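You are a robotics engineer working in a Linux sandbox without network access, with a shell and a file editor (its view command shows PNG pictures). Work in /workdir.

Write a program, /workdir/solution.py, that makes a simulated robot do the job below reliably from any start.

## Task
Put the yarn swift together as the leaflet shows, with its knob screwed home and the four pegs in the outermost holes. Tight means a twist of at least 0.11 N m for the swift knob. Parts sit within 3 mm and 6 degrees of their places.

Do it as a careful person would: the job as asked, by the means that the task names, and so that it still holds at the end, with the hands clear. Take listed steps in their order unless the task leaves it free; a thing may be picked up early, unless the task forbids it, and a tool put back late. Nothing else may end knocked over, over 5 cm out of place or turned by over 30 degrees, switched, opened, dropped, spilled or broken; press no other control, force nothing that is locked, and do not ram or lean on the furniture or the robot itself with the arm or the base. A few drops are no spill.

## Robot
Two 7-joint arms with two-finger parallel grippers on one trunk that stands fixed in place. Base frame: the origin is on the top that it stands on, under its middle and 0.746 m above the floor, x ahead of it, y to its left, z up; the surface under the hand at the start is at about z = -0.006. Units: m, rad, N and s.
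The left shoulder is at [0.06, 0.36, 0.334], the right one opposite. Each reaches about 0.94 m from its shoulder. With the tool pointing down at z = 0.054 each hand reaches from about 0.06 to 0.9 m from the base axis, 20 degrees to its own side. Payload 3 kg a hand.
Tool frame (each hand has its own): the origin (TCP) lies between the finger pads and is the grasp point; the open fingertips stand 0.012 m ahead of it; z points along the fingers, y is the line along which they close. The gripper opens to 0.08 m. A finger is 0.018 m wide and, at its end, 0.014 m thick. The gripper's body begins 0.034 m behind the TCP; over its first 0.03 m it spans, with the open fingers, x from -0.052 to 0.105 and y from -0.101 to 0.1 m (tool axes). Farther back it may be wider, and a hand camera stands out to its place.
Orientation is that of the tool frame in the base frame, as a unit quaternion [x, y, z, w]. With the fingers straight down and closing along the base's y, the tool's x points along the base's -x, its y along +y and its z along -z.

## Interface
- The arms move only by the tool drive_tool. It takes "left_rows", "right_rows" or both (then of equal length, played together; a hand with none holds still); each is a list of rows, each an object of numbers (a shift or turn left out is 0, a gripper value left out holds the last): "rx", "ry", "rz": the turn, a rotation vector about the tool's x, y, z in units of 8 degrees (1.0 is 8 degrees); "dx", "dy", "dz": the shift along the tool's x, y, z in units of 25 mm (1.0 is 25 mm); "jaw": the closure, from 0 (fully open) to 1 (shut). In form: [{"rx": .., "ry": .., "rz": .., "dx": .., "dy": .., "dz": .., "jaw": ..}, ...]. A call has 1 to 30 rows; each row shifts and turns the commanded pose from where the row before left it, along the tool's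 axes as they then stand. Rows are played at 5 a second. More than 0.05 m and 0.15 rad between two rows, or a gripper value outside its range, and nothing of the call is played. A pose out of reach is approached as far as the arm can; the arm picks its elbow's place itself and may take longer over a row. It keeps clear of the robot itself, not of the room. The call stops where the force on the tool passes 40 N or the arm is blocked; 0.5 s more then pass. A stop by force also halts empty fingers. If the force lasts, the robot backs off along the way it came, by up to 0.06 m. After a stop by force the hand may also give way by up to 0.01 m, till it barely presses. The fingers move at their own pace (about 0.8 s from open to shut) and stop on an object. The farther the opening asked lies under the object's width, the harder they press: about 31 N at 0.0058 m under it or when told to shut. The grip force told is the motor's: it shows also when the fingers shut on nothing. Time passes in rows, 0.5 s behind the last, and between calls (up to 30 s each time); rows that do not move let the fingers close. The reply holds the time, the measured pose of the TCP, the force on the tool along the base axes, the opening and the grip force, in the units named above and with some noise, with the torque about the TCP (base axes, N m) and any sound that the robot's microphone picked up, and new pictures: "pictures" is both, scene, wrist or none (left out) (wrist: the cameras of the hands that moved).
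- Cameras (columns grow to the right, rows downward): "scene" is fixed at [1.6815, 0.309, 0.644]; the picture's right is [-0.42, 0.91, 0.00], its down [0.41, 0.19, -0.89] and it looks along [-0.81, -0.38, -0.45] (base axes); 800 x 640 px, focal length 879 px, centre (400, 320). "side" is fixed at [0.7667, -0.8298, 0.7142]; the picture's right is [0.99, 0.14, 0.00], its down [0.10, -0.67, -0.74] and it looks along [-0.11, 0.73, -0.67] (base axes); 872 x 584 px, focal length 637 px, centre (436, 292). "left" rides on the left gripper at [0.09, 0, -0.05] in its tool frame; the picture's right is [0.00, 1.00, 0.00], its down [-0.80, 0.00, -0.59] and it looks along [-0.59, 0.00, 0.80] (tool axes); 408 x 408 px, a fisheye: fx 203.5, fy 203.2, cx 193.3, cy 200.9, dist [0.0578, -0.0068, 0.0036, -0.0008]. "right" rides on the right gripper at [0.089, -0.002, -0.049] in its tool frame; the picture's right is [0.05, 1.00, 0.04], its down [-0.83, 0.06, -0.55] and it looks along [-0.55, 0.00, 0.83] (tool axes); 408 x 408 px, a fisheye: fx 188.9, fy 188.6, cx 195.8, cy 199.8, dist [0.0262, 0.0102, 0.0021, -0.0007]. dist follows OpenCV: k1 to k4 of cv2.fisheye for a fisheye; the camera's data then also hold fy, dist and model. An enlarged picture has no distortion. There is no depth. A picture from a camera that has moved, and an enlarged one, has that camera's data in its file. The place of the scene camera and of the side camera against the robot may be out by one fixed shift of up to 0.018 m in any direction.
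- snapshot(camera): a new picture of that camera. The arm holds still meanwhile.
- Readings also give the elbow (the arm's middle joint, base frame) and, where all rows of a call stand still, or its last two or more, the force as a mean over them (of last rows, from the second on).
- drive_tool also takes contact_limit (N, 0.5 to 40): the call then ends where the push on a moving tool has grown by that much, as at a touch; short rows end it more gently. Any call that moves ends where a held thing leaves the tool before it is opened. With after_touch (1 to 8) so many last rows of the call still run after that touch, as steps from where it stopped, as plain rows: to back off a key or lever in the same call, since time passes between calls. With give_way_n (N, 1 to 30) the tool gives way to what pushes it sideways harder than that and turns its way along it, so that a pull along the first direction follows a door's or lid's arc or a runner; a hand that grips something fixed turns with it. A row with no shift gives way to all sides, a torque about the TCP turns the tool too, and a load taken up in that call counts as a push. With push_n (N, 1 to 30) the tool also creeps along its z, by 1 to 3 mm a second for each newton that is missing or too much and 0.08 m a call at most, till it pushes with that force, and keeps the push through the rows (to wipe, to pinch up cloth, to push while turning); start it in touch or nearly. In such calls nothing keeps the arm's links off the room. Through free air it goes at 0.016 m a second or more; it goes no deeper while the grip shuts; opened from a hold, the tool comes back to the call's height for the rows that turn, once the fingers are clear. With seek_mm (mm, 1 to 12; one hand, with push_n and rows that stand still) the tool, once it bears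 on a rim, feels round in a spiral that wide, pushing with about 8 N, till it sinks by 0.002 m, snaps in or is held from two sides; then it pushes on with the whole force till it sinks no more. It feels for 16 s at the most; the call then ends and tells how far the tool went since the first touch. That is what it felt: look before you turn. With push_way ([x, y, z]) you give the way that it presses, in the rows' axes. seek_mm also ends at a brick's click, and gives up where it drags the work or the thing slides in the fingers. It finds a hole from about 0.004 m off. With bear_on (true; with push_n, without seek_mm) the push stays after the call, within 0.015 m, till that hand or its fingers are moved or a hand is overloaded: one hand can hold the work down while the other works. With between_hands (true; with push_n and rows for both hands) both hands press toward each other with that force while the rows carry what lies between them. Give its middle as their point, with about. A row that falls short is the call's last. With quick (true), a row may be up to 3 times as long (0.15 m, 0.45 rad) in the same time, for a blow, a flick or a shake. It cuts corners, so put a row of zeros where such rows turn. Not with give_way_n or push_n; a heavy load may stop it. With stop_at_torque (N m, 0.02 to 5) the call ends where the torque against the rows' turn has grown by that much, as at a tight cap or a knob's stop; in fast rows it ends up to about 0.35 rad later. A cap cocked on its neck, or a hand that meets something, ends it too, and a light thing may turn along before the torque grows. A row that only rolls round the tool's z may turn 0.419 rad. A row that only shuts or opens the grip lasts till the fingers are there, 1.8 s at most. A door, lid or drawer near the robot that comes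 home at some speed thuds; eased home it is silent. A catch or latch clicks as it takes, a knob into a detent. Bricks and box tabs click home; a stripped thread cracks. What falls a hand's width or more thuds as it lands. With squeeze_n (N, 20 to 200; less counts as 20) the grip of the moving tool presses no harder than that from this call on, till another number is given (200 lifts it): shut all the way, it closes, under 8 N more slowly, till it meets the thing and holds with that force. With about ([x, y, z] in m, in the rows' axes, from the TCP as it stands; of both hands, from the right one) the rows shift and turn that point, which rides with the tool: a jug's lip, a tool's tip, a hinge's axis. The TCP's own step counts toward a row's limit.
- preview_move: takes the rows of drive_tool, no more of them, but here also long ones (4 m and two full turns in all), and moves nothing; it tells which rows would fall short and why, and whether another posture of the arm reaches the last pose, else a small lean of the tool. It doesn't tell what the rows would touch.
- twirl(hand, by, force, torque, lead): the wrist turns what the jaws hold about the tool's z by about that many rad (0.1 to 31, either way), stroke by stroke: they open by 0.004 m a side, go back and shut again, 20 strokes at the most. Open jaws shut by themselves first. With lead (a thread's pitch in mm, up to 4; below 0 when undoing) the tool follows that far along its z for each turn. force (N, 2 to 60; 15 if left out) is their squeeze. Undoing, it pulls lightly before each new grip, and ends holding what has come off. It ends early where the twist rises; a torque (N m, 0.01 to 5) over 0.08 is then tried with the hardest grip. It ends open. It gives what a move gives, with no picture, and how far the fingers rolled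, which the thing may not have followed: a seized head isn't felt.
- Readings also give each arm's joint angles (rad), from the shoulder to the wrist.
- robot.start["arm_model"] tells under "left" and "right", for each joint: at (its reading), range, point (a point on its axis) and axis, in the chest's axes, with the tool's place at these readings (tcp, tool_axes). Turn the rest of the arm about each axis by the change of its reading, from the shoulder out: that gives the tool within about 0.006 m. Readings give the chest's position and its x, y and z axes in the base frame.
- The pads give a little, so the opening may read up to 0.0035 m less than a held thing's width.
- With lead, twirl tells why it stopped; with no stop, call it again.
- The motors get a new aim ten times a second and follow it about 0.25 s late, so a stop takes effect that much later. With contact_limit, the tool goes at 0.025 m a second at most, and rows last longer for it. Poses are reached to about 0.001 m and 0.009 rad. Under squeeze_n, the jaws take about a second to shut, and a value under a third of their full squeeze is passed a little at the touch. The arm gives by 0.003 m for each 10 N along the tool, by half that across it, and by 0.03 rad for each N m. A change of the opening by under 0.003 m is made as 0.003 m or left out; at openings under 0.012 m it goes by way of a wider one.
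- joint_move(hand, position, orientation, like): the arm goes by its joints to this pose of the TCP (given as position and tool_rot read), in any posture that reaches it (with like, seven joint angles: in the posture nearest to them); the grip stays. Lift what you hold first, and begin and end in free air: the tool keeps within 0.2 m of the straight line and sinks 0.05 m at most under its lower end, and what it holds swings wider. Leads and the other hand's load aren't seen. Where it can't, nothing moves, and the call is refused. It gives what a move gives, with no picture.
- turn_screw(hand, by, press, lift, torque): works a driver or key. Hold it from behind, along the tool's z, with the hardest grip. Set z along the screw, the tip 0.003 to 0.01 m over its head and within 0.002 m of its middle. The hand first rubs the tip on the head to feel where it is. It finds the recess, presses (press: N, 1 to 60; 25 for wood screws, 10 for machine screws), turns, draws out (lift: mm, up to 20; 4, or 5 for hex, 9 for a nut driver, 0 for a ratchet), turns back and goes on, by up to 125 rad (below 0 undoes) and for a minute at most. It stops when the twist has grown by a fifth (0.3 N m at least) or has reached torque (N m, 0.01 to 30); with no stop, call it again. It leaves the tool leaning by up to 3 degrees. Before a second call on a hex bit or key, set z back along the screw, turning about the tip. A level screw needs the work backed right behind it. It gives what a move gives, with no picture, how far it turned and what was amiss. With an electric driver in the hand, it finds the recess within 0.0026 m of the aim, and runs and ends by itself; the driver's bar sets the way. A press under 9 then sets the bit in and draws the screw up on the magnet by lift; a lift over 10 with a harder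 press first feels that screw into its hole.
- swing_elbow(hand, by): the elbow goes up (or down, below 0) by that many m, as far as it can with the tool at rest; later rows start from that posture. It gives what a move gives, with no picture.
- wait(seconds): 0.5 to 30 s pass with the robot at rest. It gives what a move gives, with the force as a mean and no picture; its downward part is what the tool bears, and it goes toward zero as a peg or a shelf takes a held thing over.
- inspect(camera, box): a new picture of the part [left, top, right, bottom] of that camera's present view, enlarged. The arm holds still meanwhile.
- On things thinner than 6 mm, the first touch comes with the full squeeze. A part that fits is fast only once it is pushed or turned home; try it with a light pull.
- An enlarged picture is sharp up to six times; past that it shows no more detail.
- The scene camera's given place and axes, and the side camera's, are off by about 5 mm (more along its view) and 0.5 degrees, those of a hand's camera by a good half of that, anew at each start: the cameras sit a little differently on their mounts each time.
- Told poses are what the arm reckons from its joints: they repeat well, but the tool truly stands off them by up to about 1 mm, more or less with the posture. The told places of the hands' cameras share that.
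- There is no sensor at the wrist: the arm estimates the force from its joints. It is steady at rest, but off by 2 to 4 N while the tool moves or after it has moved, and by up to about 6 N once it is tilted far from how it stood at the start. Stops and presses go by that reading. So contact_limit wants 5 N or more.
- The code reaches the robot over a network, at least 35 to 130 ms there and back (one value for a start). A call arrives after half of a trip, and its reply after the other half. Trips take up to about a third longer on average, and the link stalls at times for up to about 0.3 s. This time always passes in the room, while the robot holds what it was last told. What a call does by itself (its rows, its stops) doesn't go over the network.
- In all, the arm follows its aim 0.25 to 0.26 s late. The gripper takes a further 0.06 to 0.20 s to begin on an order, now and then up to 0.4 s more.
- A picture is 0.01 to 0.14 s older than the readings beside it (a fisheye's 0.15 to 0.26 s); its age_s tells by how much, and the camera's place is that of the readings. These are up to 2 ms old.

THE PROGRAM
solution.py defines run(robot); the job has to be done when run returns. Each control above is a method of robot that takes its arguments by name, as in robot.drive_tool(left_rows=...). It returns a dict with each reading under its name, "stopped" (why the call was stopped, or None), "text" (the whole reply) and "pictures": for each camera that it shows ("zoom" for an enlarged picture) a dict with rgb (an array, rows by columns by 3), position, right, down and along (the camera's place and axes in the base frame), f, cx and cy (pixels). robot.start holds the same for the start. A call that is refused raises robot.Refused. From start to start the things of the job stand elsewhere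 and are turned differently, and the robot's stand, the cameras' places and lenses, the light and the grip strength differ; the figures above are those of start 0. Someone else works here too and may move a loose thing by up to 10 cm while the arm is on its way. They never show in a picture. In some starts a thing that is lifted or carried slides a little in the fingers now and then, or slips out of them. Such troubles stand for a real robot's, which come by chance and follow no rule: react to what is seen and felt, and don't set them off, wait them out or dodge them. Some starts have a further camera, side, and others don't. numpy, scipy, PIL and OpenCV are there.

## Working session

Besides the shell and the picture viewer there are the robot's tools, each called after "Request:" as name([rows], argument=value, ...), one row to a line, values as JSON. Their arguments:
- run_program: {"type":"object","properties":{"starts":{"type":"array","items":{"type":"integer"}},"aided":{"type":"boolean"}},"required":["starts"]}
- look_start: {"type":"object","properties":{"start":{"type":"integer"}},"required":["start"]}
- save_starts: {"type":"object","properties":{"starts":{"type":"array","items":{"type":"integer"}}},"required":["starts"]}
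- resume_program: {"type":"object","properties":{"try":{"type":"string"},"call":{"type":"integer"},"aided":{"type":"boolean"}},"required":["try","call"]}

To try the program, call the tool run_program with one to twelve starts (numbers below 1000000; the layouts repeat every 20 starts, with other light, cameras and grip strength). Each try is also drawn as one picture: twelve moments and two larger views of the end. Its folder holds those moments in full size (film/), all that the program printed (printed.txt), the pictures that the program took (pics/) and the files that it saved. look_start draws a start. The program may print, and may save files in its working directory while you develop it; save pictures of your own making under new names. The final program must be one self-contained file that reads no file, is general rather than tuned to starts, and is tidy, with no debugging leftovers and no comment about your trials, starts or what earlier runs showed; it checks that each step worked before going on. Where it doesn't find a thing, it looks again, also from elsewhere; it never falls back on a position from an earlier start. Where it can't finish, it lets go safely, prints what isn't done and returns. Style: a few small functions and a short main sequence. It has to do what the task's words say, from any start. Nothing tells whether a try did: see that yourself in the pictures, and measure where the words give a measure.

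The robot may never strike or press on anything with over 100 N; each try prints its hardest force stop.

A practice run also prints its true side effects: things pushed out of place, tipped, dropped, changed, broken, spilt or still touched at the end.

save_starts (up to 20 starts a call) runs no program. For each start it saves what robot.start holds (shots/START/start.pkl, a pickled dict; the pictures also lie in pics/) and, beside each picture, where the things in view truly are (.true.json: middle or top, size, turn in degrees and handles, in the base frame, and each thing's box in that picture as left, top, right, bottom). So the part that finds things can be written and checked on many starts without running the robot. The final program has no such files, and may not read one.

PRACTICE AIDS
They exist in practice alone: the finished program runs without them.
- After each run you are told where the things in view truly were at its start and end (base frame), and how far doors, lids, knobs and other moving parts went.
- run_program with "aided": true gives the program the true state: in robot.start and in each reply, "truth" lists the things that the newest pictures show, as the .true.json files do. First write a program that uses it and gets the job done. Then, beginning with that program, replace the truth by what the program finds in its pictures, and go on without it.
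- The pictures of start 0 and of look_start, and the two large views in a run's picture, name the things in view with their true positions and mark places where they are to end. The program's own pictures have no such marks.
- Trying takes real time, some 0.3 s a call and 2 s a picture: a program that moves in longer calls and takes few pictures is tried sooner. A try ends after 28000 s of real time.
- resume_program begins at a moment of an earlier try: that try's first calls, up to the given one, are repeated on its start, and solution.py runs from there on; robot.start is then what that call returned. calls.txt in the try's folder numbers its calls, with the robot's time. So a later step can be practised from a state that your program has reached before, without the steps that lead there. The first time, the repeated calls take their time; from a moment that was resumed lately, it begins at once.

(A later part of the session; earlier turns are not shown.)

```bash
cd /workdir && cat solution.py truth.py mont.py; ls shots/0 shots/0/pics; cat shots/0/pics/*scene*.true.json | head -120
```

```text
"""Assemble the yarn swift: feet, spacer, arms, ring, knob and four pegs.

Every part is found by fitting its edges to pictures of the hand cameras, is measured
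again in the fingers, is lowered into place by touch and is then checked by sight.
"""
import itertools
from collections import namedtuple

import cv2
import numpy as np
from numpy.linalg import inv, norm
from scipy import ndimage
from scipy.spatial.transform import Rotation

MM = 0.001
DEG = np.pi / 180
X, Y, Z = np.eye(3)
RANDOM = np.random.default_rng(0)


# ---------------------------------------------------------------- poses (4 x 4 matrices)

def shift(vector):
    pose = np.eye(4)
    pose[:3, 3] = vector
    return pose


def turn(rotvec):
    pose = np.eye(4)
    pose[:3, :3] = cv2.Rodrigues(np.asarray(rotvec, float))[0]
    return pose


def turn_about(point, rotvec):
    return shift(point) @ turn(rotvec) @ shift(-np.asarray(point))


def rotvec_of(pose):
    return Rotation.from_matrix(pose[:3, :3]).as_rotvec()


def apply(pose, points):
    return np.asarray(points) @ pose[:3, :3].T + pose[:3, 3]


def unit(vectors):
    return vectors / (norm(vectors, axis=-1, keepdims=True) + 1e-12)


def swing(start, end):
    """The shortest rotation vector that takes one direction to another."""
    axis = np.cross(start, end)
    return unit(axis) * np.arctan2(norm(axis), np.dot(start, end))


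def heading(vector):
    return np.arctan2(vector[1], vector[0])


def wrap(angle, period=2 * np.pi):
    return (angle + period / 2) % period - period / 2


# ---------------------------------------------------------------- shapes

def edge_rows(points, tangents, faces_a, faces_b, sharp):
    """Edge samples: point, tangent, the normals of both faces and whether it is a crease."""
    columns = [np.broadcast_to(c, points.shape) for c in (points, tangents, faces_a, faces_b)]
    return np.column_stack(columns + [np.full(len(points), sharp)])


def box_edges(low, high):
    corners, axes = np.array([low, high], float), np.eye(3)
    for along, i, j in itertools.product(range(3), (0, 1), (0, 1)):
        a, b = (along + 1) % 3, (along + 2) % 3
        length = high[along] - low[along]
        count = int(1.7 * np.sqrt(length)) + 1
        steps = low[along] + length * (np.arange(count) + 0.5) / count
        points = np.outer(steps, axes[along]) + corners[i, a] * axes[a] + corners[j, b] * axes[b]
        yield edge_rows(points, axes[along], (2 * i - 1) * axes[a], (2 * j - 1) * axes[b], True)


def spokes(count, phase=0.0):
    angles = 2 * np.pi * (np.arange(count) + phase) / count
    return np.outer(np.cos(angles), X) + np.outer(np.sin(angles), Y)


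def hole_edges(x, z, radius, facing):
    out = spokes(20)
    return edge_rows(x * X + z * Z + radius * out, np.cross(Z, out), facing * Z, facing * Z, True)


def turned_edges(profile, sides):
    """Edges of a body turned about z; the profile lists (radius, height) from below."""
    corner, facet = spokes(sides), spokes(sides, 0.5)
    flat = np.cos(np.pi / sides)
    below = np.broadcast_to(-Z, facet.shape)
    for (r, z), (r_next, z_next) in zip(profile, [*profile[1:], (0, profile[-1][1])]):
        above = unit((z_next - z) * facet + (r - r_next) * flat * Z)
        rim, rim_next = r * corner + z * Z, r_next * corner + z_next * Z
        sharp = above[0] @ below[0] < np.cos(40 * DEG)
        for share in (np.arange(48 // sides) + 0.5) / (48 // sides):
            points = rim + share * (np.roll(rim, -1, 0) - rim)
            yield edge_rows(points, np.cross(Z, facet), below, above, sharp)
        count = int(np.ceil(2.3 * np.sqrt(z_next - z)))
        for share in (np.arange(count) + 0.5) / max(count, 1):
            points = rim + share * (rim_next - rim)
            yield edge_rows(points, unit(rim_next - rim), np.roll(above, 1, 0), above, False)
        below = above


class Shape:
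    """A solid of boxes and a turned profile, with the mouths of its holes (all in mm)."""

    def __init__(self, boxes=(), profile=(), sides=48, holes=()):
        self.boxes, self.holes = np.array(boxes), holes
        self.profile = np.reshape(profile, (-1, 2)) * [np.cos(np.pi / sides), 1]
        rows = [edge for box in boxes for edge in box_edges(*box)]
        rows += turned_edges(profile, sides) if profile else []
        rows = np.vstack(rows)
        step = 0.2 * (rows[:, 6:9] - rows[:, 9:12])
        seam = self.in_boxes(rows[:, :3] + step) | self.in_boxes(rows[:, :3] - step)
        rows = np.vstack([rows[~seam]] + [hole_edges(*hole) for hole in holes])
        self.points, self.tangents, self.faces_a, self.faces_b = np.hsplit(rows[:, :12], 4)
        self.sharp = rows[:, 12] > 0
        self.low, self.high = self.points.min(0), self.points.max(0)

    def in_boxes(self, points, margin=0.0):
        inside = np.zeros(points.shape[:-1], bool)
        for low, high in self.boxes:
            inside |= ((points > low - margin) & (points < high + margin)).all(-1)
        return inside

    def hides(self, points, eye, margin):
        """Whether the solid, grown by the margin, lies between each point and the eye."""
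        rays = unit(eye - points) + 1e-9
        hidden = np.zeros(len(points), bool)

        def crossing(low, high):
            a, b = (low - margin - points) / rays, (high + margin - points) / rays
            return (np.minimum(a, b).max(1).clip(0),
                    np.minimum(np.maximum(a, b).min(1), norm(eye - points, axis=1)))

        for box in self.boxes:
            hidden |= np.less(*crossing(*box))
        if len(self.profile):
            radii, heights = self.profile.T
            side = radii.max() * (X + Y)
            near, far = crossing(heights[0] * Z - side, heights[-1] * Z + side)
            met = near < far
            depths = np.linspace(near[met], far[met], 24)[..., None]
            x, y, z = np.moveaxis(points[met] + depths * rays[met], -1, 0)
            hidden[met] |= (np.hypot(x, y) < np.interp(z, heights, radii) + margin).any(0)
        return hidden


class Part:
    """A shape of some size at a pose in the base frame."""

    def __init__(self, name, shape, pose, scale):
        self.name, self.shape, self.pose, self.scale = name, shape, pose, scale

    def at(self, pose):
        return Part(self.name, self.shape, pose, self.scale)

    def point(self, local):
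        return apply(self.pose, np.asarray(local) * self.scale * MM)

    def local(self, points):
        return apply(inv(self.pose), points) / (self.scale * MM)

    @property
    def centre(self):
        return self.point((self.shape.low + self.shape.high) / 2)

    @property
    def cloud(self):
        return self.point(self.shape.points)

    def hides(self, points, eye, margin):
        return self.shape.hides(self.local(points), self.local(eye), margin)

    def outline(self, eye, others=()):
        """Indices of the edge samples that show as lines when seen from the eye."""
        shape = self.shape
        rays = unit(self.local(eye) - shape.points)
        a, b = (rays * shape.faces_a).sum(1), (rays * shape.faces_b).sum(1)
        seen = np.flatnonzero(np.where(shape.sharp, np.maximum(a, b) > 0.1, a * b < 0))
        for part, margin in [(self, -0.15)] + [(other, 0.3) for other in others]:
            seen = seen[~part.hides(self.point(shape.points[seen]), eye, margin)]
        return seen
class Kinematics:
    def __init__(self, model, chest):
        self.zero, self.limits = np.array(model["at"]), np.array(model["range"])
        self.points, self.axes = np.array(model["point"]) + chest, unit(np.array(model["axis"]))
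        self.tool = shift(np.add(model["tcp"], chest))
        self.tool[:3, :3] = Rotation.from_matrix(np.transpose(model["tool_axes"])).as_matrix()

    def forward(self, joints):
        """The tool's pose and every joint's point and axis."""
        pose, points, axes = np.eye(4), [], []
        for point, axis, angle in zip(self.points, self.axes, joints - self.zero):
            points.append(apply(pose, point))
            axes.append(pose[:3, :3] @ axis)
            pose = pose @ turn_about(point, axis * angle)
        return pose @ self.tool, np.array(points), np.array(axes)

    def solve(self, goal):
        """Joint angles with the elbow up and well inside all limits, or None."""
        bearing = heading(goal[:3, 3] - 0.2 * goal[:3, 2] - self.points[0])
        joints = np.array([bearing * self.axes[0, 2], 0.4, 0, 1.8, 0, 0.95, 0])
        twist = inv(self.forward(joints)[0]) @ goal
        joints[6] = rotvec_of(twist)[2] * (self.axes[6] @ self.tool[:3, 2])
        for _ in range(14):
            pose, points, axes = self.forward(joints)
            miss = np.r_[goal[:3, 3] - pose[:3, 3], rotvec_of(goal @ inv(pose))]
            if norm(miss) < 1e-4:
                middle = self.limits[6].mean()
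                joints[6] = middle + wrap(joints[6] - middle)
                room = np.minimum(joints - self.limits[:, 0], self.limits[:, 1] - joints)
                return joints if room.min() > 0.08 and joints[3] > 0.72 and joints[5] > 0.15 else None
            jacobian = np.c_[np.cross(axes, pose[:3, 3] - points), axes].T
            jacobian[:, 2] = 0
            step = jacobian.T @ np.linalg.solve(jacobian @ jacobian.T + 1e-5 * np.eye(6), miss)
            joints = joints + step * min(1, 0.5 / abs(step).max())
        return None
import numpy as np, cv2, pickle, time
from scipy.spatial.transform import Rotation as Rot
DOWN=np.diag([-1.,1,-1])
def rz(a): return Rot.from_rotvec([0,0,a]).as_matrix()
def ry(a): return Rot.from_rotvec([0,a,0]).as_matrix()
def down(yaw,tilt=0): return rz(yaw)@DOWN@ry(tilt)
class B:
    def __init__(s,robot): s.r=robot; s.last=robot.start; s.pics=[]
    def call(s,name,**k):
        r=getattr(s.r,name)(**k)
        if 'left_position' in r: s.last=r
        return r
    def pose(s,h): return np.array(s.last[h+'_position']),Rot.from_quat(s.last[h+'_tool_rot']).as_matrix()
    def move(s,h,p,R=None,step=0.04,turn=0.12,jaw=None,**k):
        p0,R0=s.pose(h); R=R0 if R is None else R; p=np.array(p,float)
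        w=Rot.from_matrix(R0.T@R).as_rotvec()
        n=int(max(1,np.ceil(np.linalg.norm(p-p0)/step),np.ceil(np.linalg.norm(w)/turn)))
        rows=[]
        for i in range(n):
            Ri=R0@Rot.from_rotvec(w*i/n).as_matrix()
            d=Ri.T@(p-p0)/n/0.025; r=np.degrees(w/n)/8
            row=dict(zip(('dx','dy','dz','rx','ry','rz'),map(float,[*d,*r])))
            if jaw is not None: row['jaw']=jaw
            rows.append(row)
        for i in range(0,n,30):
            r=s.call('drive_tool',**{h+'_rows':rows[i:i+30]},**k)
            if r['stopped']: print('STOP',r['stopped']); break
        p1,R1=s.pose(h)
        print('move t',r['time_s'],'err',np.round((p1-p)*1000,1),np.round(np.degrees(Rot.from_matrix(R1@R.T).as_rotvec()),2),'F',r[h+'_wrist_force'],'gap',r[h+'_finger_gap'],r[h+'_grasp_force'])
        return r
    def jaw(s,h,gap,**k):
        r=s.call('drive_tool',**{h+'_rows':[{'jaw':float(np.clip(1-gap/0.08,0,1))}]},**k)
        print('jaw t',r['time_s'],r[h+'_finger_gap'],r[h+'_grasp_force'],r[h+'_wrist_force'],r['stopped']); return r
    def keep(s,r,tag):
        for k,v in r['pictures'].items():
            s.pics.append(dict(v,tag=tag,cam=k,left=s.pose('left'),right=s.pose('right'),truth=r.get('truth')))
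        return r
    def snap(s,c,tag=''): return s.keep(s.call('snapshot',camera=c),tag)
    def zoom(s,c,box,tag=''): return s.keep(s.call('inspect',camera=c,box=box),tag)
    def dump(s): pickle.dump(s.pics,open('pics.pkl','wb'))
def project(c,P):
    Q=(np.atleast_2d(P)-c['position'])@np.array([c['right'],c['down'],c['along']]).T
    if c.get('model')=='fisheye':
        r=np.hypot(Q[:,0],Q[:,1]);t=np.arctan2(r,Q[:,2]);k=c['dist']
        td=t*(1+k[0]*t**2+k[1]*t**4+k[2]*t**6+k[3]*t**8)
        return np.c_[c['f']*td*Q[:,0]/r+c['cx'],c['fy']*td*Q[:,1]/r+c['cy']]
    return np.c_[c['f']*Q[:,0]/Q[:,2]+c['cx'],c.get('fy',c['f'])*Q[:,1]/Q[:,2]+c['cy']]
def run(robot):
    b=B(robot)
    TT=robot.start['truth']
    T={t['name']:t for t in TT}
    K={h:Kinematics(robot.start['arm_model'][h],robot.start['chest position']) for h in ('left','right')}
    sp=T['spindle foot']; c=np.array(sp['centre']); yaw=np.radians(sp['yaw']); z0,z1=sp['foot_top_z']
    def zoom(h,P,r,tag):
        p,R=b.pose(h); c0=robot.start['pictures'][h]
        p0=np.array(robot.start[h+'_position']);R0=Rot.from_quat(robot.start[h+'_tool_rot']).as_matrix()
        D=R@R0.T
        cam=dict(c0,position=p+D@(c0['position']-p0),right=D@c0['right'],down=D@c0['down'],along=D@c0['along'])
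        u,v=project(cam,P)[0]; w=max(30,200*np.arctan(r/np.linalg.norm(P-cam['position'])))
        try: b.zoom(h,[max(0,u-w),max(0,v-w),min(408,u+w),min(408,v+w)],tag); b.pics[-1]['hand']=h; b.pics[-1]['gap']=b.last[h+'_finger_gap']
        except robot.Refused as e: print(e)
    def go(h,p,R):
        G=shift(p);G[:3,:3]=R; t=time.time(); q=K[h].solve(G); t=time.time()-t
        if q is None: print('no ik',p); return
        t0=b.last['time_s']; w=time.time()
        try: r=b.call('joint_move',hand=h,position=list(map(float,p)),orientation=Rot.from_matrix(R).as_quat().tolist(),like=q.tolist())
        except robot.Refused as e: print('REFUSED',e); return
        e0=(b.pose(h)[0]-p)*1000; w=time.time()-w
        r2=b.call('wait',seconds=0.5); p1,R1=b.pose(h); qa=np.array(r2[h+'_joint angles'])
        print('jm',h,round(t*1000),'ms',round(w,1),round(r['time_s']-t0,1),'s dq',(qa-q).round(2),'err',e0.round(1),((p1-p)*1000).round(1),np.degrees(Rot.from_matrix(R1@R.T).as_rotvec()).round(1),'fk',((K[h].forward(qa)[0][:3,3]-p1)*1000).round(1),r['stopped'])
    def fingers(h):
        p,R=b.pose(h); g=b.last[h+'_finger_gap']
        for s in ((-1,1) if g>0.03 else (0,)): zoom(h,p+R@[0,s*(g/2+0.006),0],0.022,'finger')
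    go('left',[0.35,0.55,0.35],down(0))
    for h in ('left','right'):
        fingers(h); b.jaw(h,0.016); b.call('wait',seconds=0.5); fingers(h); b.jaw(h,0.08)
    for y,t,z in ((-60,0,0.14),(-60,0,0.24),(10,0,0.14),(10,25,0.14),(10,-25,0.14),(100,0,0.14),(180,0,0.14)):
        go('right',[c[0],c[1],z+0.02],down(np.radians(y),np.radians(t)))
        zoom('right',np.array([c[0],c[1],z1-0.005]),0.015,'spindle foot')
        zoom('right',np.array([c[0],c[1],z0+0.02]),0.10,'spindle foot')
    P=np.array(T['cross foot']['centre'])
    for y in (60,140,200):
        go('right',P+[0.06,-0.05,0.17],down(np.radians(y))); zoom('right',P,0.03,'cross foot'); zoom('right',P,0.11,'cross foot')
    P=np.array(T['swift knob']['centre'])
    go('right',[P[0],P[1],0.2],down(yaw+0.6))
    b.jaw('right',0.05); b.move('right',P+[0,0,0.012],step=0.02); b.jaw('right',0); b.move('right',[P[0],P[1],0.25]); b.call('wait',seconds=0.5); zoom('right',b.pose('right')[0],0.03,'held knob')
    go('right',[0.6,-0.06,0.44],down(np.pi/2,np.radians(-20)))
    go('left',[0.6,0.3,0.40],down(-np.pi/2,0))
    for z in (0.40,0.33):
        go('left',[0.6,0.04,z],down(-np.pi/2,np.radians(-30)))
        zoom('left',b.pose('right')[0],0.03,'other knob')
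    b.snap('scene','hands');b.snap('side','hands')
    b.dump()
    print('\n'*3000)
import pickle,json,glob,numpy as np
def truth(s):
    T={}
    for f in glob.glob(f'shots/{s}/pics/*.true.json'):
        for t in json.load(open(f))['things']: T[(t['name'],tuple(t['centre']))]=t
    return [t for k,t in sorted(T.items())]
import cv2,sys,numpy as np
def mont(files,out,cols,w):
    ims=[]
    for f in files:
        im=cv2.imread(f) if isinstance(f,str) else f
        if im is None: continue
        im=cv2.resize(im,(w,int(im.shape[0]*w/im.shape[1])),interpolation=cv2.INTER_AREA if w<im.shape[1] else cv2.INTER_CUBIC)
        if isinstance(f,str): cv2.putText(im,f[-26:],(3,14),0,0.45,(0,255,255),1)
        ims.append(im)
    h=max(i.shape[0] for i in ims)
    rows=(len(ims)+cols-1)//cols
    M=np.zeros((rows*h,cols*w,3),np.uint8)
    for k,i in enumerate(ims): M[k//cols*h:k//cols*h+i.shape[0],k%cols*w:k%cols*w+w]=i
    cv2.imwrite(out,M)
if __name__=='__main__':
    mont(sys.argv[4:],sys.argv[1],int(sys.argv[2]),int(sys.argv[3]))
shots/0:
pics
start.pkl

shots/0/pics:
000_left.json
000_left.png
000_left.true.json
000_right.json
000_right.png
000_right.true.json
000_scene.json
000_scene.png
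000_scene.true.json
000_side.json
000_side.png
000_side.true.json
{"time_s": 0.0, "things": [{"name": "cross foot", "centre": [0.447, -0.185, 0.013], "size": [0.214, 0.035, 0.023], "yaw": -129.0, "tilt": 0, "foot_top_z": [0.001, 0.025], "box": [411, 264, 491, 330]}, {"name": "turned spacer", "centre": [0.733, -0.275, 0.021], "size": [0.039, 0.037, 0.039], "yaw": -34.0, "tilt": 0, "foot_top_z": [0.001, 0.04], "box": [302, 336, 329, 373]}, {"name": "swift arm", "centre": [0.564, -0.368, 0.01], "size": [0.32, 0.029, 0.017], "yaw": -124.0, "tilt": 0, "foot_top_z": [0.001, 0.019], "box": [271, 263, 374, 350]}, {"name": "swift arm", "centre": [0.863, -0.031, 0.01], "size": [0.32, 0.029, 0.017], "yaw": -132.0, "tilt": 180, "foot_top_z": [0.001, 0.019], "box": [377, 380, 509, 541]}, {"name": "nylon ring", "centre": [0.545, -0.32, 0.005], "size": [0.031, 0.03, 0.008], "yaw": 88.0, "tilt": 0, "foot_top_z": [0.001, 0.009], "box": [341, 301, 360, 313]}, {"name": "skein peg", "centre": [0.692, 0.08, 0.051], "size": [0.017, 0.017, 0.095], "yaw": -75.0, "tilt": 0, "foot_top_z": [0.003, 0.098], "box": [556, 345, 574, 402]}, {"name": "skein peg", "centre": [0.721, 0.113, 0.051], "size": [0.017, 0.017, 0.095], "yaw": -178.0, "tilt": 0, "foot_top_z": [0.003, 0.098], "box": [576, 360, 595, 419]}, {"name": "skein peg", "centre": [0.734, 0.168, 0.049], "size": [0.017, 0.017, 0.095], "yaw": 22.0, "tilt": 0, "foot_top_z": [0.001, 0.097], "box": [615, 376, 636, 437]}, {"name": "skein peg", "centre": [0.777, 0.18, 0.051], "size": [0.017, 0.017, 0.095], "yaw": 50.0, "tilt": 0, "foot_top_z": [0.003, 0.098], "box": [617, 393, 639, 455]}, {"name": "swift knob", "centre": [0.846, -0.138, 0.013], "size": [0.033, 0.033, 0.022], "yaw": 166.0, "tilt": 0, "foot_top_z": [0.001, 0.024], "box": [351, 409, 377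, 433]}, {"name": "yarn swift leaflet", "centre": [0.38, 0.079, 0.126], "size": [0.42, 0.193, 0.265], "yaw": 58.0, "tilt": 0, "foot_top_z": [-0.006, 0.259], "box": [488, 138, 778, 394]}, {"name": "spindle foot", "centre": [0.627, -0.119, 0.051], "size": [0.214, 0.035, 0.098], "yaw": 50.0, "tilt": 0, "foot_top_z": [0.001, 0.1], "box": [403, 296, 490, 394]}, {"name": "green project board", "centre": [0.653, -0.141, 0.006], "size": [0.777, 0.311, 0.025], "yaw": 50.0, "tilt": 0, "foot_top_z": [-0.006, 0.019], "box": [248, 253, 684, 563]}]}
```

View /workdir/start0/pics/000_scene.png

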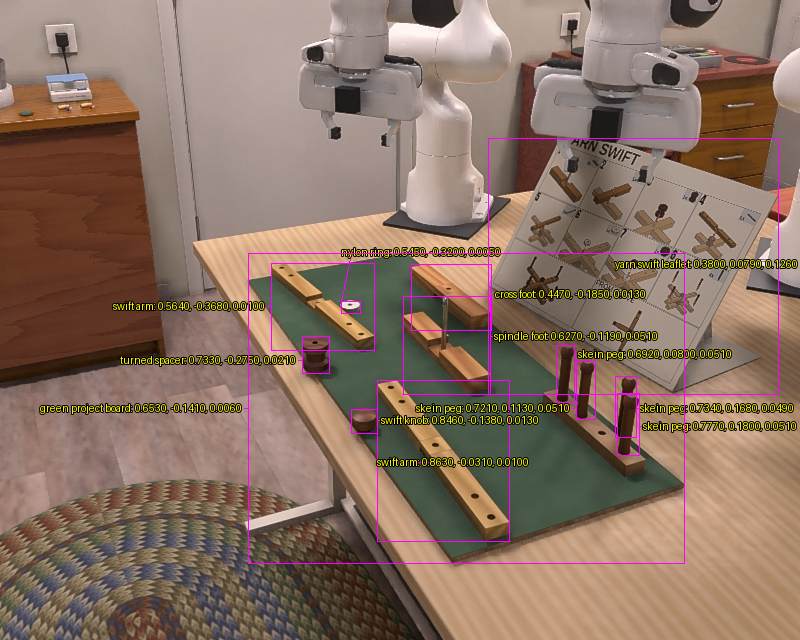

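View /workdir/start0/pics/000_side.png

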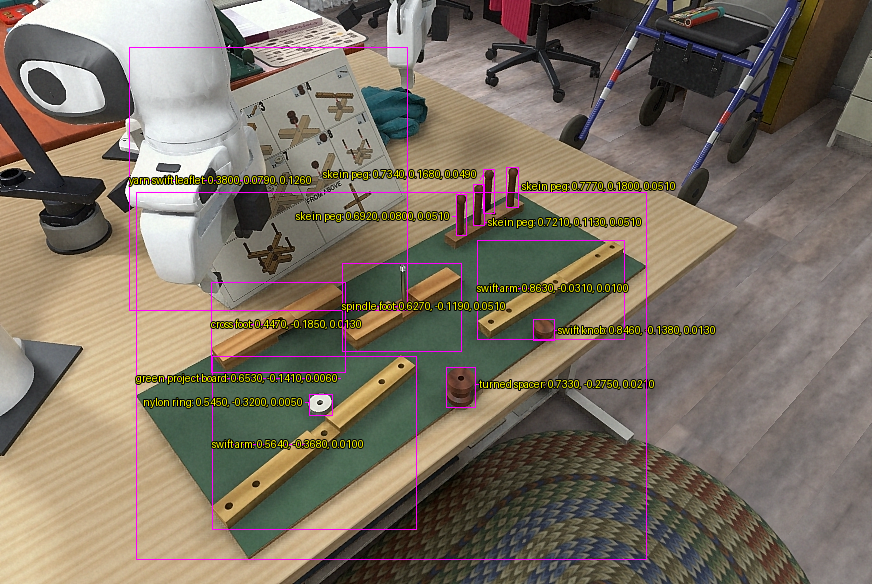

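```bash
cd /workdir && python3 mont.py v/scenes.png 4 480 $(for i in 0 1 2 3 4 5 6 7 8 9 10 11; do echo shots/$i/pics/000_scene.png; done) && cat dev_dims.py | head -80
```

```text
exec(open('geom_old.py').read())
import pickle
class V:
    def __init__(s,p):
        s.p=p; s.img=np.sqrt(cv2.GaussianBlur(p['rgb'].astype(np.float32),(0,0),0.7)+10) if 0 else cv2.GaussianBlur(p['rgb'].astype(np.float32),(0,0),0.7)
        T=np.eye(4); T[:3,:3]=Rotation.from_matrix(np.c_[np.cross(p['down'],p['along']),p['down'],p['along']]).as_matrix(); T[:3,3]=p['position']; s.told=T
        s.fix=np.eye(4); s.off=np.zeros(3); s.f=p['f']; s.station=tuple(np.round(p[p['hand']][0],2))+tuple(np.round(p[p['hand']][1][0],1))
        s.tool=np.eye(4); s.tool[:3,3],s.tool[:3,:3]=p[p['hand']]
    @property
    def pose(s): return shift(s.off)@s.told@s.fix
    def project(s,P):
        Q=apply(inv(s.pose),P); return Q[...,:2]/Q[...,2:]*s.f+[s.p['cx'],s.p['cy']]
def measure(part,v,span,K=20):
    eye=v.pose[:3,3]; idx=part.outline(eye); P=part.point(part.shape.points[idx]); uv=v.project(P)
    ok=((uv>4)&(uv<403)).all(1); idx,P=idx[ok],P[ok]
    T=part.shape.tangents[idx]@part.pose[:3,:3].T; ray=unit(P-eye); g=unit(np.cross(ray,T))
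    px=MM/norm(v.project(P+g*MM)-v.project(P),axis=1)
    step=np.maximum(span/K,0.6*px); o=np.outer(step,np.arange(-K,K+1))
    prof=0
    for t in (-2,0,2):
        uv=v.project(P[:,None]+o[...,None]*g[:,None]+(T*px[:,None]*t)[:,None]).astype(np.float32)
        prof=prof+cv2.remap(v.img,uv,None,cv2.INTER_LINEAR,borderMode=cv2.BORDER_REPLICATE)/3
    d=norm(prof[:,2:]-prof[:,:-2],axis=2); lum=norm(prof[:,2:-2],axis=2)
    l,m,r=d[:,:-2],d[:,1:-1],d[:,2:]
    pk=(m>l)&(m>=r); sub=np.where(pk,0.5*(l-r)/np.minimum(l+r-2*m,-1e-6),0)
    c=m/(lum+40); st=pk*c**2/(c**2+0.04**2)
    return idx,P,g,px,o[:,2:-2]+sub*step[:,None],st
def bundle(make,par,free,part,views,spans,mount=False,scale=False,st_sig=0.3*MM,pose_sig=(.01,.2),verbose=True,lock=False):
    sts=sorted(set(v.station for v in views))
    for span in spans:
        part.shape=make(**par); D=[(make(**{**par,k:par[k]+1e-4}).points-part.shape.points)/1e-4 for k in free]
        Js,O,S,PX=[],[],[],[]
        c=part.centre
        for v in views:
            idx,P,g,px,o,st=measure(part,v,span); C=v.pose
            N=np.zeros((len(P),3*len(sts))); k=sts.index(v.station); N[:,3*k:3*k+3]=-g
            Js.append(np.column_stack([g,np.cross(P-c,g),((P-part.pose[:3,3])*g).sum(1),-g@C[:3,:3],-np.cross(P-C[:3,3],g)@C[:3,:3],N]+[((d[idx]@part.pose[:3,:3].T)*g).sum(1)*part.scale*MM for d in D]))
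            O.append(o);S.append(st);PX.append(px)
        J,O,S,PX=map(np.concatenate,(Js,O,S,PX))
        sig=np.r_[[pose_sig[0]]*3,[pose_sig[1]]*3,0.03 if scale else 1e-9,[0.003 if mount else 1e-9]*3,[0.005 if mount else 1e-9]*3,[st_sig]*3*len(sts),[1.0]*len(free)]
        if lock: sig[3:5]=1e-9
        cur=np.zeros(len(sig)); cur[7:10]=views[0].fix[:3,3]*mount; cur[10:13]=rotvec_of(views[0].fix)*mount
        for v in views: k=sts.index(v.station); cur[13+3*k:16+3*k]=v.off
        x=np.zeros(len(sig))
        for f in (0.5,0.4,0.3,0.25,0.2,0.15,0.15):
            sg=np.maximum(span*f,1.0*PX); r=O-(J@x)[:,None]
            w=S*np.exp(-0.5*(r/sg[:,None])**2); tot=w.sum(1); tgt=(w*O).sum(1)/(tot+1e-9); W=tot/(tot+0.3)/sg**2
            H=J.T@(J*W[:,None])+np.diag(sig**-2.); x=np.linalg.solve(H,J.T@(W*tgt)-cur/sig**2)
        part.pose=shift(x[:3])@turn_about(c,x[3:6])@part.pose; part.scale*=1+x[6]
        for v in views:
            v.fix=v.fix@shift(x[7:10])@turn(x[10:13]); k=sts.index(v.station); v.off=v.off+x[13+3*k:16+3*k]
        for k,d in zip(free,x[13+3*len(sts):]): par[k]+=d
    res=(tgt-J@x)/PX; g=tot>0.3
    if verbose:
        print(part.name,'n',len(J),'support',round(g.mean(),2),'rms px',res[g].std().round(2),'pos',(part.pose[:3,3]*1000).round(2),'zaxis',(part.pose[:2,2]/DEG).round(2),'yaw',round(heading(part.pose[:3,0])/DEG,2),'scale',round(part.scale,4),{k:round(float(par[k]),2) for k in free})
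        if mount: print(' mount',(views[0].fix[:3,3]*1000).round(2),(rotvec_of(views[0].fix)/DEG).round(2))
        print(' offs',[tuple((o*1000).round(2).tolist()) for o in {v.station:v.off for v in views}.values()])
def draw(part,v,k=2):
    im=cv2.resize(v.p['rgb'][...,::-1],None,fx=k,fy=k,interpolation=cv2.INTER_CUBIC)
    for u in v.project(part.point(part.shape.points[part.outline(v.pose[:3,3])])):
        if abs(u).max()<2000: cv2.circle(im,tuple((((u+.5)*k-.5)*16).astype(int).tolist()),24,(255,255,0),-1,cv2.LINE_AA,4)
    return im
def foot(L,W,H,N,F,R,top,rt,ch):
    return Shape([((-L/2,-W/2,0),(-N/2,W/2,H)),((N/2,-W/2,0),(L/2,W/2,H)),((-N/2,-W/2,0),(N/2,W/2,F))],[(R,12),(R,top-ch),(rt,top)])
def spacer(R,z1,r,z2,z3,z4,H,h): return Shape(profile=[(R,0),(R,z1),(r,z2),(r,z3),(R,z4),(R,H)],holes=[(0,H,h,1)])
def ring(R,H,h): return Shape(profile=[(R,0),(R,H)],holes=[(0,H,h,1)])
def arm(L,W,H,N,F,h0,h1,x1,x2): return Shape([((-L/2,-W/2,0),(-N/2,W/2,H)),((N/2,-W/2,0),(L/2,W/2,H)),((-N/2,-W/2,0),(N/2,W/2,F))],holes=[(0,F,h0,1)]+[(x,H,h1,1) for x in (-x2,-x1,x1,x2)])
def knob(r0,z1,R,z2,z3,r4,H): return Shape(profile=[(r0,0),(r0,z1),(R,z2),(R,z3),(r4,H)],sides=12)
def peg(r0,r1,z1,z2,r2,z3,r4,z4,z5,r6,z6,r7,H): return Shape(profile=[(r0,0),(r1,z1),(r1,z2),(r2,z2),(r2,z3),(r4,z4),(r4,z5),(r6,z6),(r7,H)])
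def cross(L,W,H,N,F,h): return Shape([((-L/2,-W/2,0),(-N/2,W/2,H)),((N/2,-W/2,0),(L/2,W/2,H)),((-N/2,-W/2,F),(N/2,W/2,H))],holes=[(0,H,h,1)])
def knob(r0,z1,r1,R,z2,z3,r4,z4,H): 
    s=Shape(profile=[(r0,0),(r0,z1),(R,z2),(R,z3),(r4,z4),(r1,H)],sides=12)
    s.sharp|=(abs(s.tangents[:,2])<1e-6)&(s.points[:,2]<H-.01)
    return s
def pad(x,z0,z1,y0,y1,xb,yb):
    s=Shape([((-9,0,-7),(9,8,12))]); rows=[]
    for sg in (-1,1):
        for a,b in (((x,y0,z0),(x,y1,z1)),((x,y0,z0),(x,1.5,z0)),((x,y1,z1),(x,1.5,z1)),((xb,yb,z0),(xb,1.5,z0))):
            a,b=(np.array(a)+[0,40,0])*[1,sg,1],(np.array(b)+[0,40,0])*[1,sg,1]
            rows.append(edge_rows(np.linspace(a,b,14)[2:-2],unit(b-a),X,X,True))
```

View /workdir/v/scenes.png

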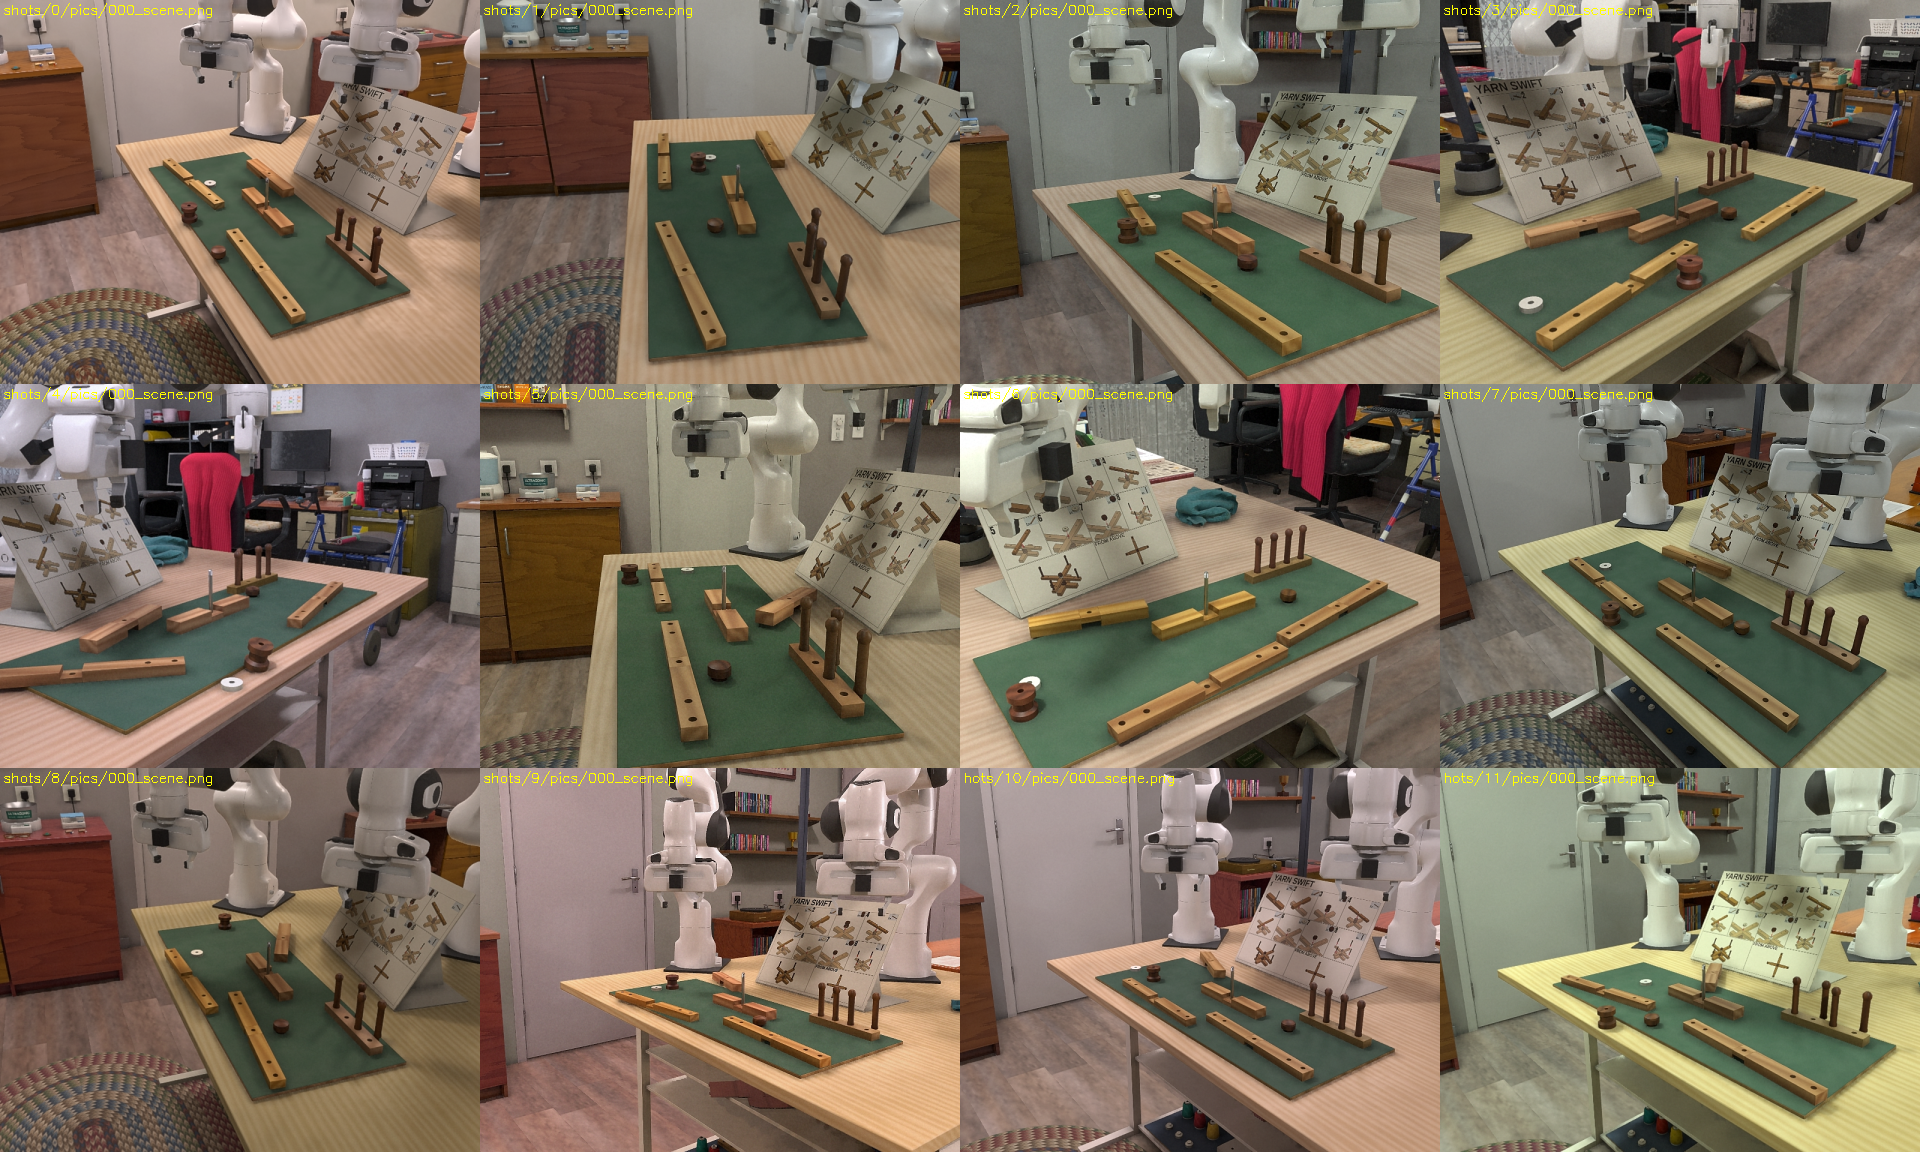

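```bash
cd /workdir && python3 - <<'E'
import pickle,numpy as np
s=pickle.load(open('shots/0/start.pkl','rb'))
print(s.keys())
for k,p in s['pictures'].items(): print(k,{a:(b if a!='rgb' else b.shape) for a,b in p.items()})
print(s['arm_model'])
for r in ('007_start3','008_start7','008_start19','006_start0'):
    P=pickle.load(open(f'runs/{r}/pics.pkl','rb'))
    print(r,[(i,p['tag'],p.get('hand')) for i,p in enumerate(P)])
E
```

```text
dict_keys(['stopped', 'text', 'time_s', 'left_position', 'left_tool_rot', 'left_wrist_force', 'left_moment', 'left_finger_gap', 'left_grasp_force', 'left_joint angles', 'left_elbow', 'right_position', 'right_tool_rot', 'right_wrist_force', 'right_moment', 'right_finger_gap', 'right_grasp_force', 'right_joint angles', 'right_elbow', 'chest position', 'chest axes', 'pictures', 'arm_model'])
scene {'position': array([1.6815, 0.309 , 0.644 ]), 'right': array([-0.4232,  0.906 ,  0.    ]), 'down': array([ 0.4088,  0.191 , -0.8924]), 'along': array([-0.8085, -0.3777, -0.4512]), 'f': 879.2, 'cx': 400.0, 'cy': 320.0, 'age_s': 0.07, 'rgb': (640, 800, 3)}
right {'position': array([ 0.3864, -0.3323,  0.3232]), 'right': array([-0.045 ,  0.9982, -0.038 ]), 'down': array([0.8307, 0.0586, 0.5537]), 'along': array([ 0.5551, -0.0066, -0.8318]), 'f': 188.9, 'cx': 195.8, 'cy': 199.8, 'fy': 188.6, 'dist': array([ 0.0262,  0.0102,  0.0021, -0.0007]), 'model': 'fisheye', 'age_s': 0.24, 'rgb': (408, 408, 3)}
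left {'position': array([0.5216, 0.0882, 0.3672]), 'right': array([-3.e-03,  1.e+00, -8.e-04]), 'down': array([0.8047, 0.0029, 0.5936]), 'along': array([ 0.5937,  0.0011, -0.8047]), 'f': 203.5, 'cx': 193.3, 'cy': 200.9, 'fy': 203.2, 'dist': array([ 0.0578, -0.0068,  0.0036, -0.0008]), 'model': 'fisheye', 'age_s': 0.231, 'rgb': (408, 408, 3)}
side {'position': array([ 0.7667, -0.8298,  0.7142]), 'right': array([0.9898, 0.1422, 0.    ]), 'down': array([ 0.0958, -0.667 , -0.7389]), 'along': array([-0.1051,  0.7314, -0.6738]), 'f': 637.4, 'cx': 436.0, 'cy': 292.0, 'age_s': 0.095, 'rgb': (584, 872, 3)}
{'left': {'at': [0.35081, 0.21555, 0.11502, 1.82998, -0.02775, 1.09711, 0.4756], 'range': [[-2.86234, 2.86234], [-1.72788, 1.72788], [-2.86234, 2.86234], [0.10472, 3.03687], [-2.86234, 2.86234], [-0.57596, 3.12414], [-3.64774, 2.07694]], 'point': [[0.06, 0.36, 0.0], [0.06, 0.36, 0.0], [0.1235, 0.3368, 0.3087], [0.1954, 0.3004, 0.2912], [0.5337, 0.1287, 0.1897], [0.5337, 0.1287, 0.1897], [0.612, 0.0883, 0.0827]], 'axis': [[0.0, 0.0, -1.0], [0.3436, 0.9391, 0.0], [-0.2008, 0.0735, -0.9769], [0.4466, 0.8944, -0.0245], [-0.7913, 0.4077, 0.4556], [0.458, 0.889, 0.0001], [-0.0006, 0.0002, 1.0]], 'slides': [False, False, False, False, False, False, False], 'tcp': [0.6121, 0.0883, -0.0173], 'tool_axes': [[-1.0, 0.0002, -0.0006], [0.0002, 1.0, -0.0002], [0.0006, -0.0002, -1.0]]}, 'right': {'at': [-0.00646, -0.3173, 0.07592, 2.56982, 0.03019, 0.88855, 0.04625], 'range': [[-2.86234, 2.86234], [-1.72788, 1.72788], [-2.86234, 2.86234], [0.10472, 3.03687], [-2.86234, 2.86234], [-0.57596, 3.12414], [-3.64774, 2.07694]], 'point': [[0.06, -0.36, 0.0], [0.06, -0.36, 0.0], [-0.0386, -0.3594, 0.3003], [0.0396, -0.3536, 0.3259], [0.3891, -0.3348, 0.1477], [0.3891, -0.3348, 0.1477], [0.477, -0.3307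, 0.0407]], 'axis': [[0.0, 0.0, 1.0], [0.0065, 1.0, 0.0], [-0.3119, 0.002, 0.9501], [-0.0657, 0.9976, -0.0237], [0.7752, 0.0361, -0.6307], [-0.0466, 0.9989, -0.0002], [-0.0003, -0.0002, -1.0]], 'slides': [False, False, False, False, False, False, False], 'tcp': [0.477, -0.3308, -0.0593], 'tool_axes': [[-1.0, -0.0004, 0.0003], [-0.0004, 1.0, -0.0002], [-0.0003, -0.0002, -1.0]]}}
007_start3 [(0, 'finger', 'left'), (1, 'finger', 'left'), (2, 'finger', 'left'), (3, 'finger', 'right'), (4, 'finger', 'right'), (5, 'finger', 'right'), (6, 'spindle foot', 'right'), (7, 'spindle foot', 'right'), (8, 'spindle foot', 'right'), (9, 'spindle foot', 'right'), (10, 'spindle foot', 'right'), (11, 'spindle foot', 'right'), (12, 'spindle foot', 'right'), (13, 'spindle foot', 'right'), (14, 'spindle foot', 'right'), (15, 'spindle foot', 'right'), (16, 'spindle foot', 'right'), (17, 'spindle foot', 'right'), (18, 'spindle foot', 'right'), (19, 'spindle foot', 'right'), (20, 'turned spacer', 'right'), (21, 'turned spacer', 'right'), (22, 'turned spacer', 'right'), (23, 'nylon ring', 'right'), (24, 'nylon ring', 'right'), (25, 'nylon ring', 'right'), (26, 'swift knob', 'right'), (27, 'swift knob', 'right'), (28, 'swift knob', 'right'), (29, 'swift arm', 'right'), (30, 'swift arm', 'right'), (31, 'swift arm', 'right'), (32, 'swift arm', 'right'), (33, 'swift arm', 'right'), (34, 'swift arm', 'right'), (35, 'swift arm', 'right'), (36, 'swift arm', 'right'), (37, 'swift arm', 'right'), (38, 'held knob', 'right'), (39, 'held peg', 'left'), (40, 'held peg', 'left'), (41, 'other knob', 'left'), (42, 'other peg', 'right'), (43, 'other peg', 'right'), (44, 'hands', None), (45, 'hands', None)]
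008_start7 [(0, 'finger', 'left'), (1, 'finger', 'left'), (2, 'finger', 'left'), (3, 'finger', 'right'), (4, 'finger', 'right'), (5, 'finger', 'right'), (6, 'spindle foot', 'right'), (7, 'spindle foot', 'right'), (8, 'spindle foot', 'right'), (9, 'spindle foot', 'right'), (10, 'spindle foot', 'right'), (11, 'spindle foot', 'right'), (12, 'spindle foot', 'right'), (13, 'spindle foot', 'right'), (14, 'spindle foot', 'right'), (15, 'spindle foot', 'right'), (16, 'spindle foot', 'right'), (17, 'spindle foot', 'right'), (18, 'spindle foot', 'right'), (19, 'spindle foot', 'right'), (20, 'cross foot', 'right'), (21, 'cross foot', 'right'), (22, 'cross foot', 'right'), (23, 'cross foot', 'right'), (24, 'cross foot', 'right'), (25, 'cross foot', 'right'), (26, 'held knob', 'right'), (27, 'other knob', 'left'), (28, 'other knob', 'left'), (29, 'hands', None), (30, 'hands', None)]
008_start19 [(0, 'finger', 'left'), (1, 'finger', 'left'), (2, 'finger', 'left'), (3, 'finger', 'right'), (4, 'finger', 'right'), (5, 'finger', 'right'), (6, 'spindle foot', 'right'), (7, 'spindle foot', 'right'), (8, 'spindle foot', 'right'), (9, 'spindle foot', 'right'), (10, 'spindle foot', 'right'), (11, 'spindle foot', 'right'), (12, 'spindle foot', 'right'), (13, 'spindle foot', 'right'), (14, 'spindle foot', 'right'), (15, 'spindle foot', 'right'), (16, 'spindle foot', 'right'), (17, 'spindle foot', 'right'), (18, 'spindle foot', 'right'), (19, 'spindle foot', 'right'), (20, 'cross foot', 'right'), (21, 'cross foot', 'right'), (22, 'cross foot', 'right'), (23, 'cross foot', 'right'), (24, 'cross foot', 'right'), (25, 'cross foot', 'right'), (26, 'held knob', 'right'), (27, 'other knob', 'left'), (28, 'other knob', 'left'), (29, 'hands', None), (30, 'hands', None)]
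006_start0 [(0, '', None), (1, '', None), (2, '', None), (3, '', None), (4, '', None), (5, '', None), (6, '', None), (7, '', None), (8, '', None), (9, '', None), (10, '', None), (11, '', None), (12, '', None), (13, '', None), (14, '', None)]
```

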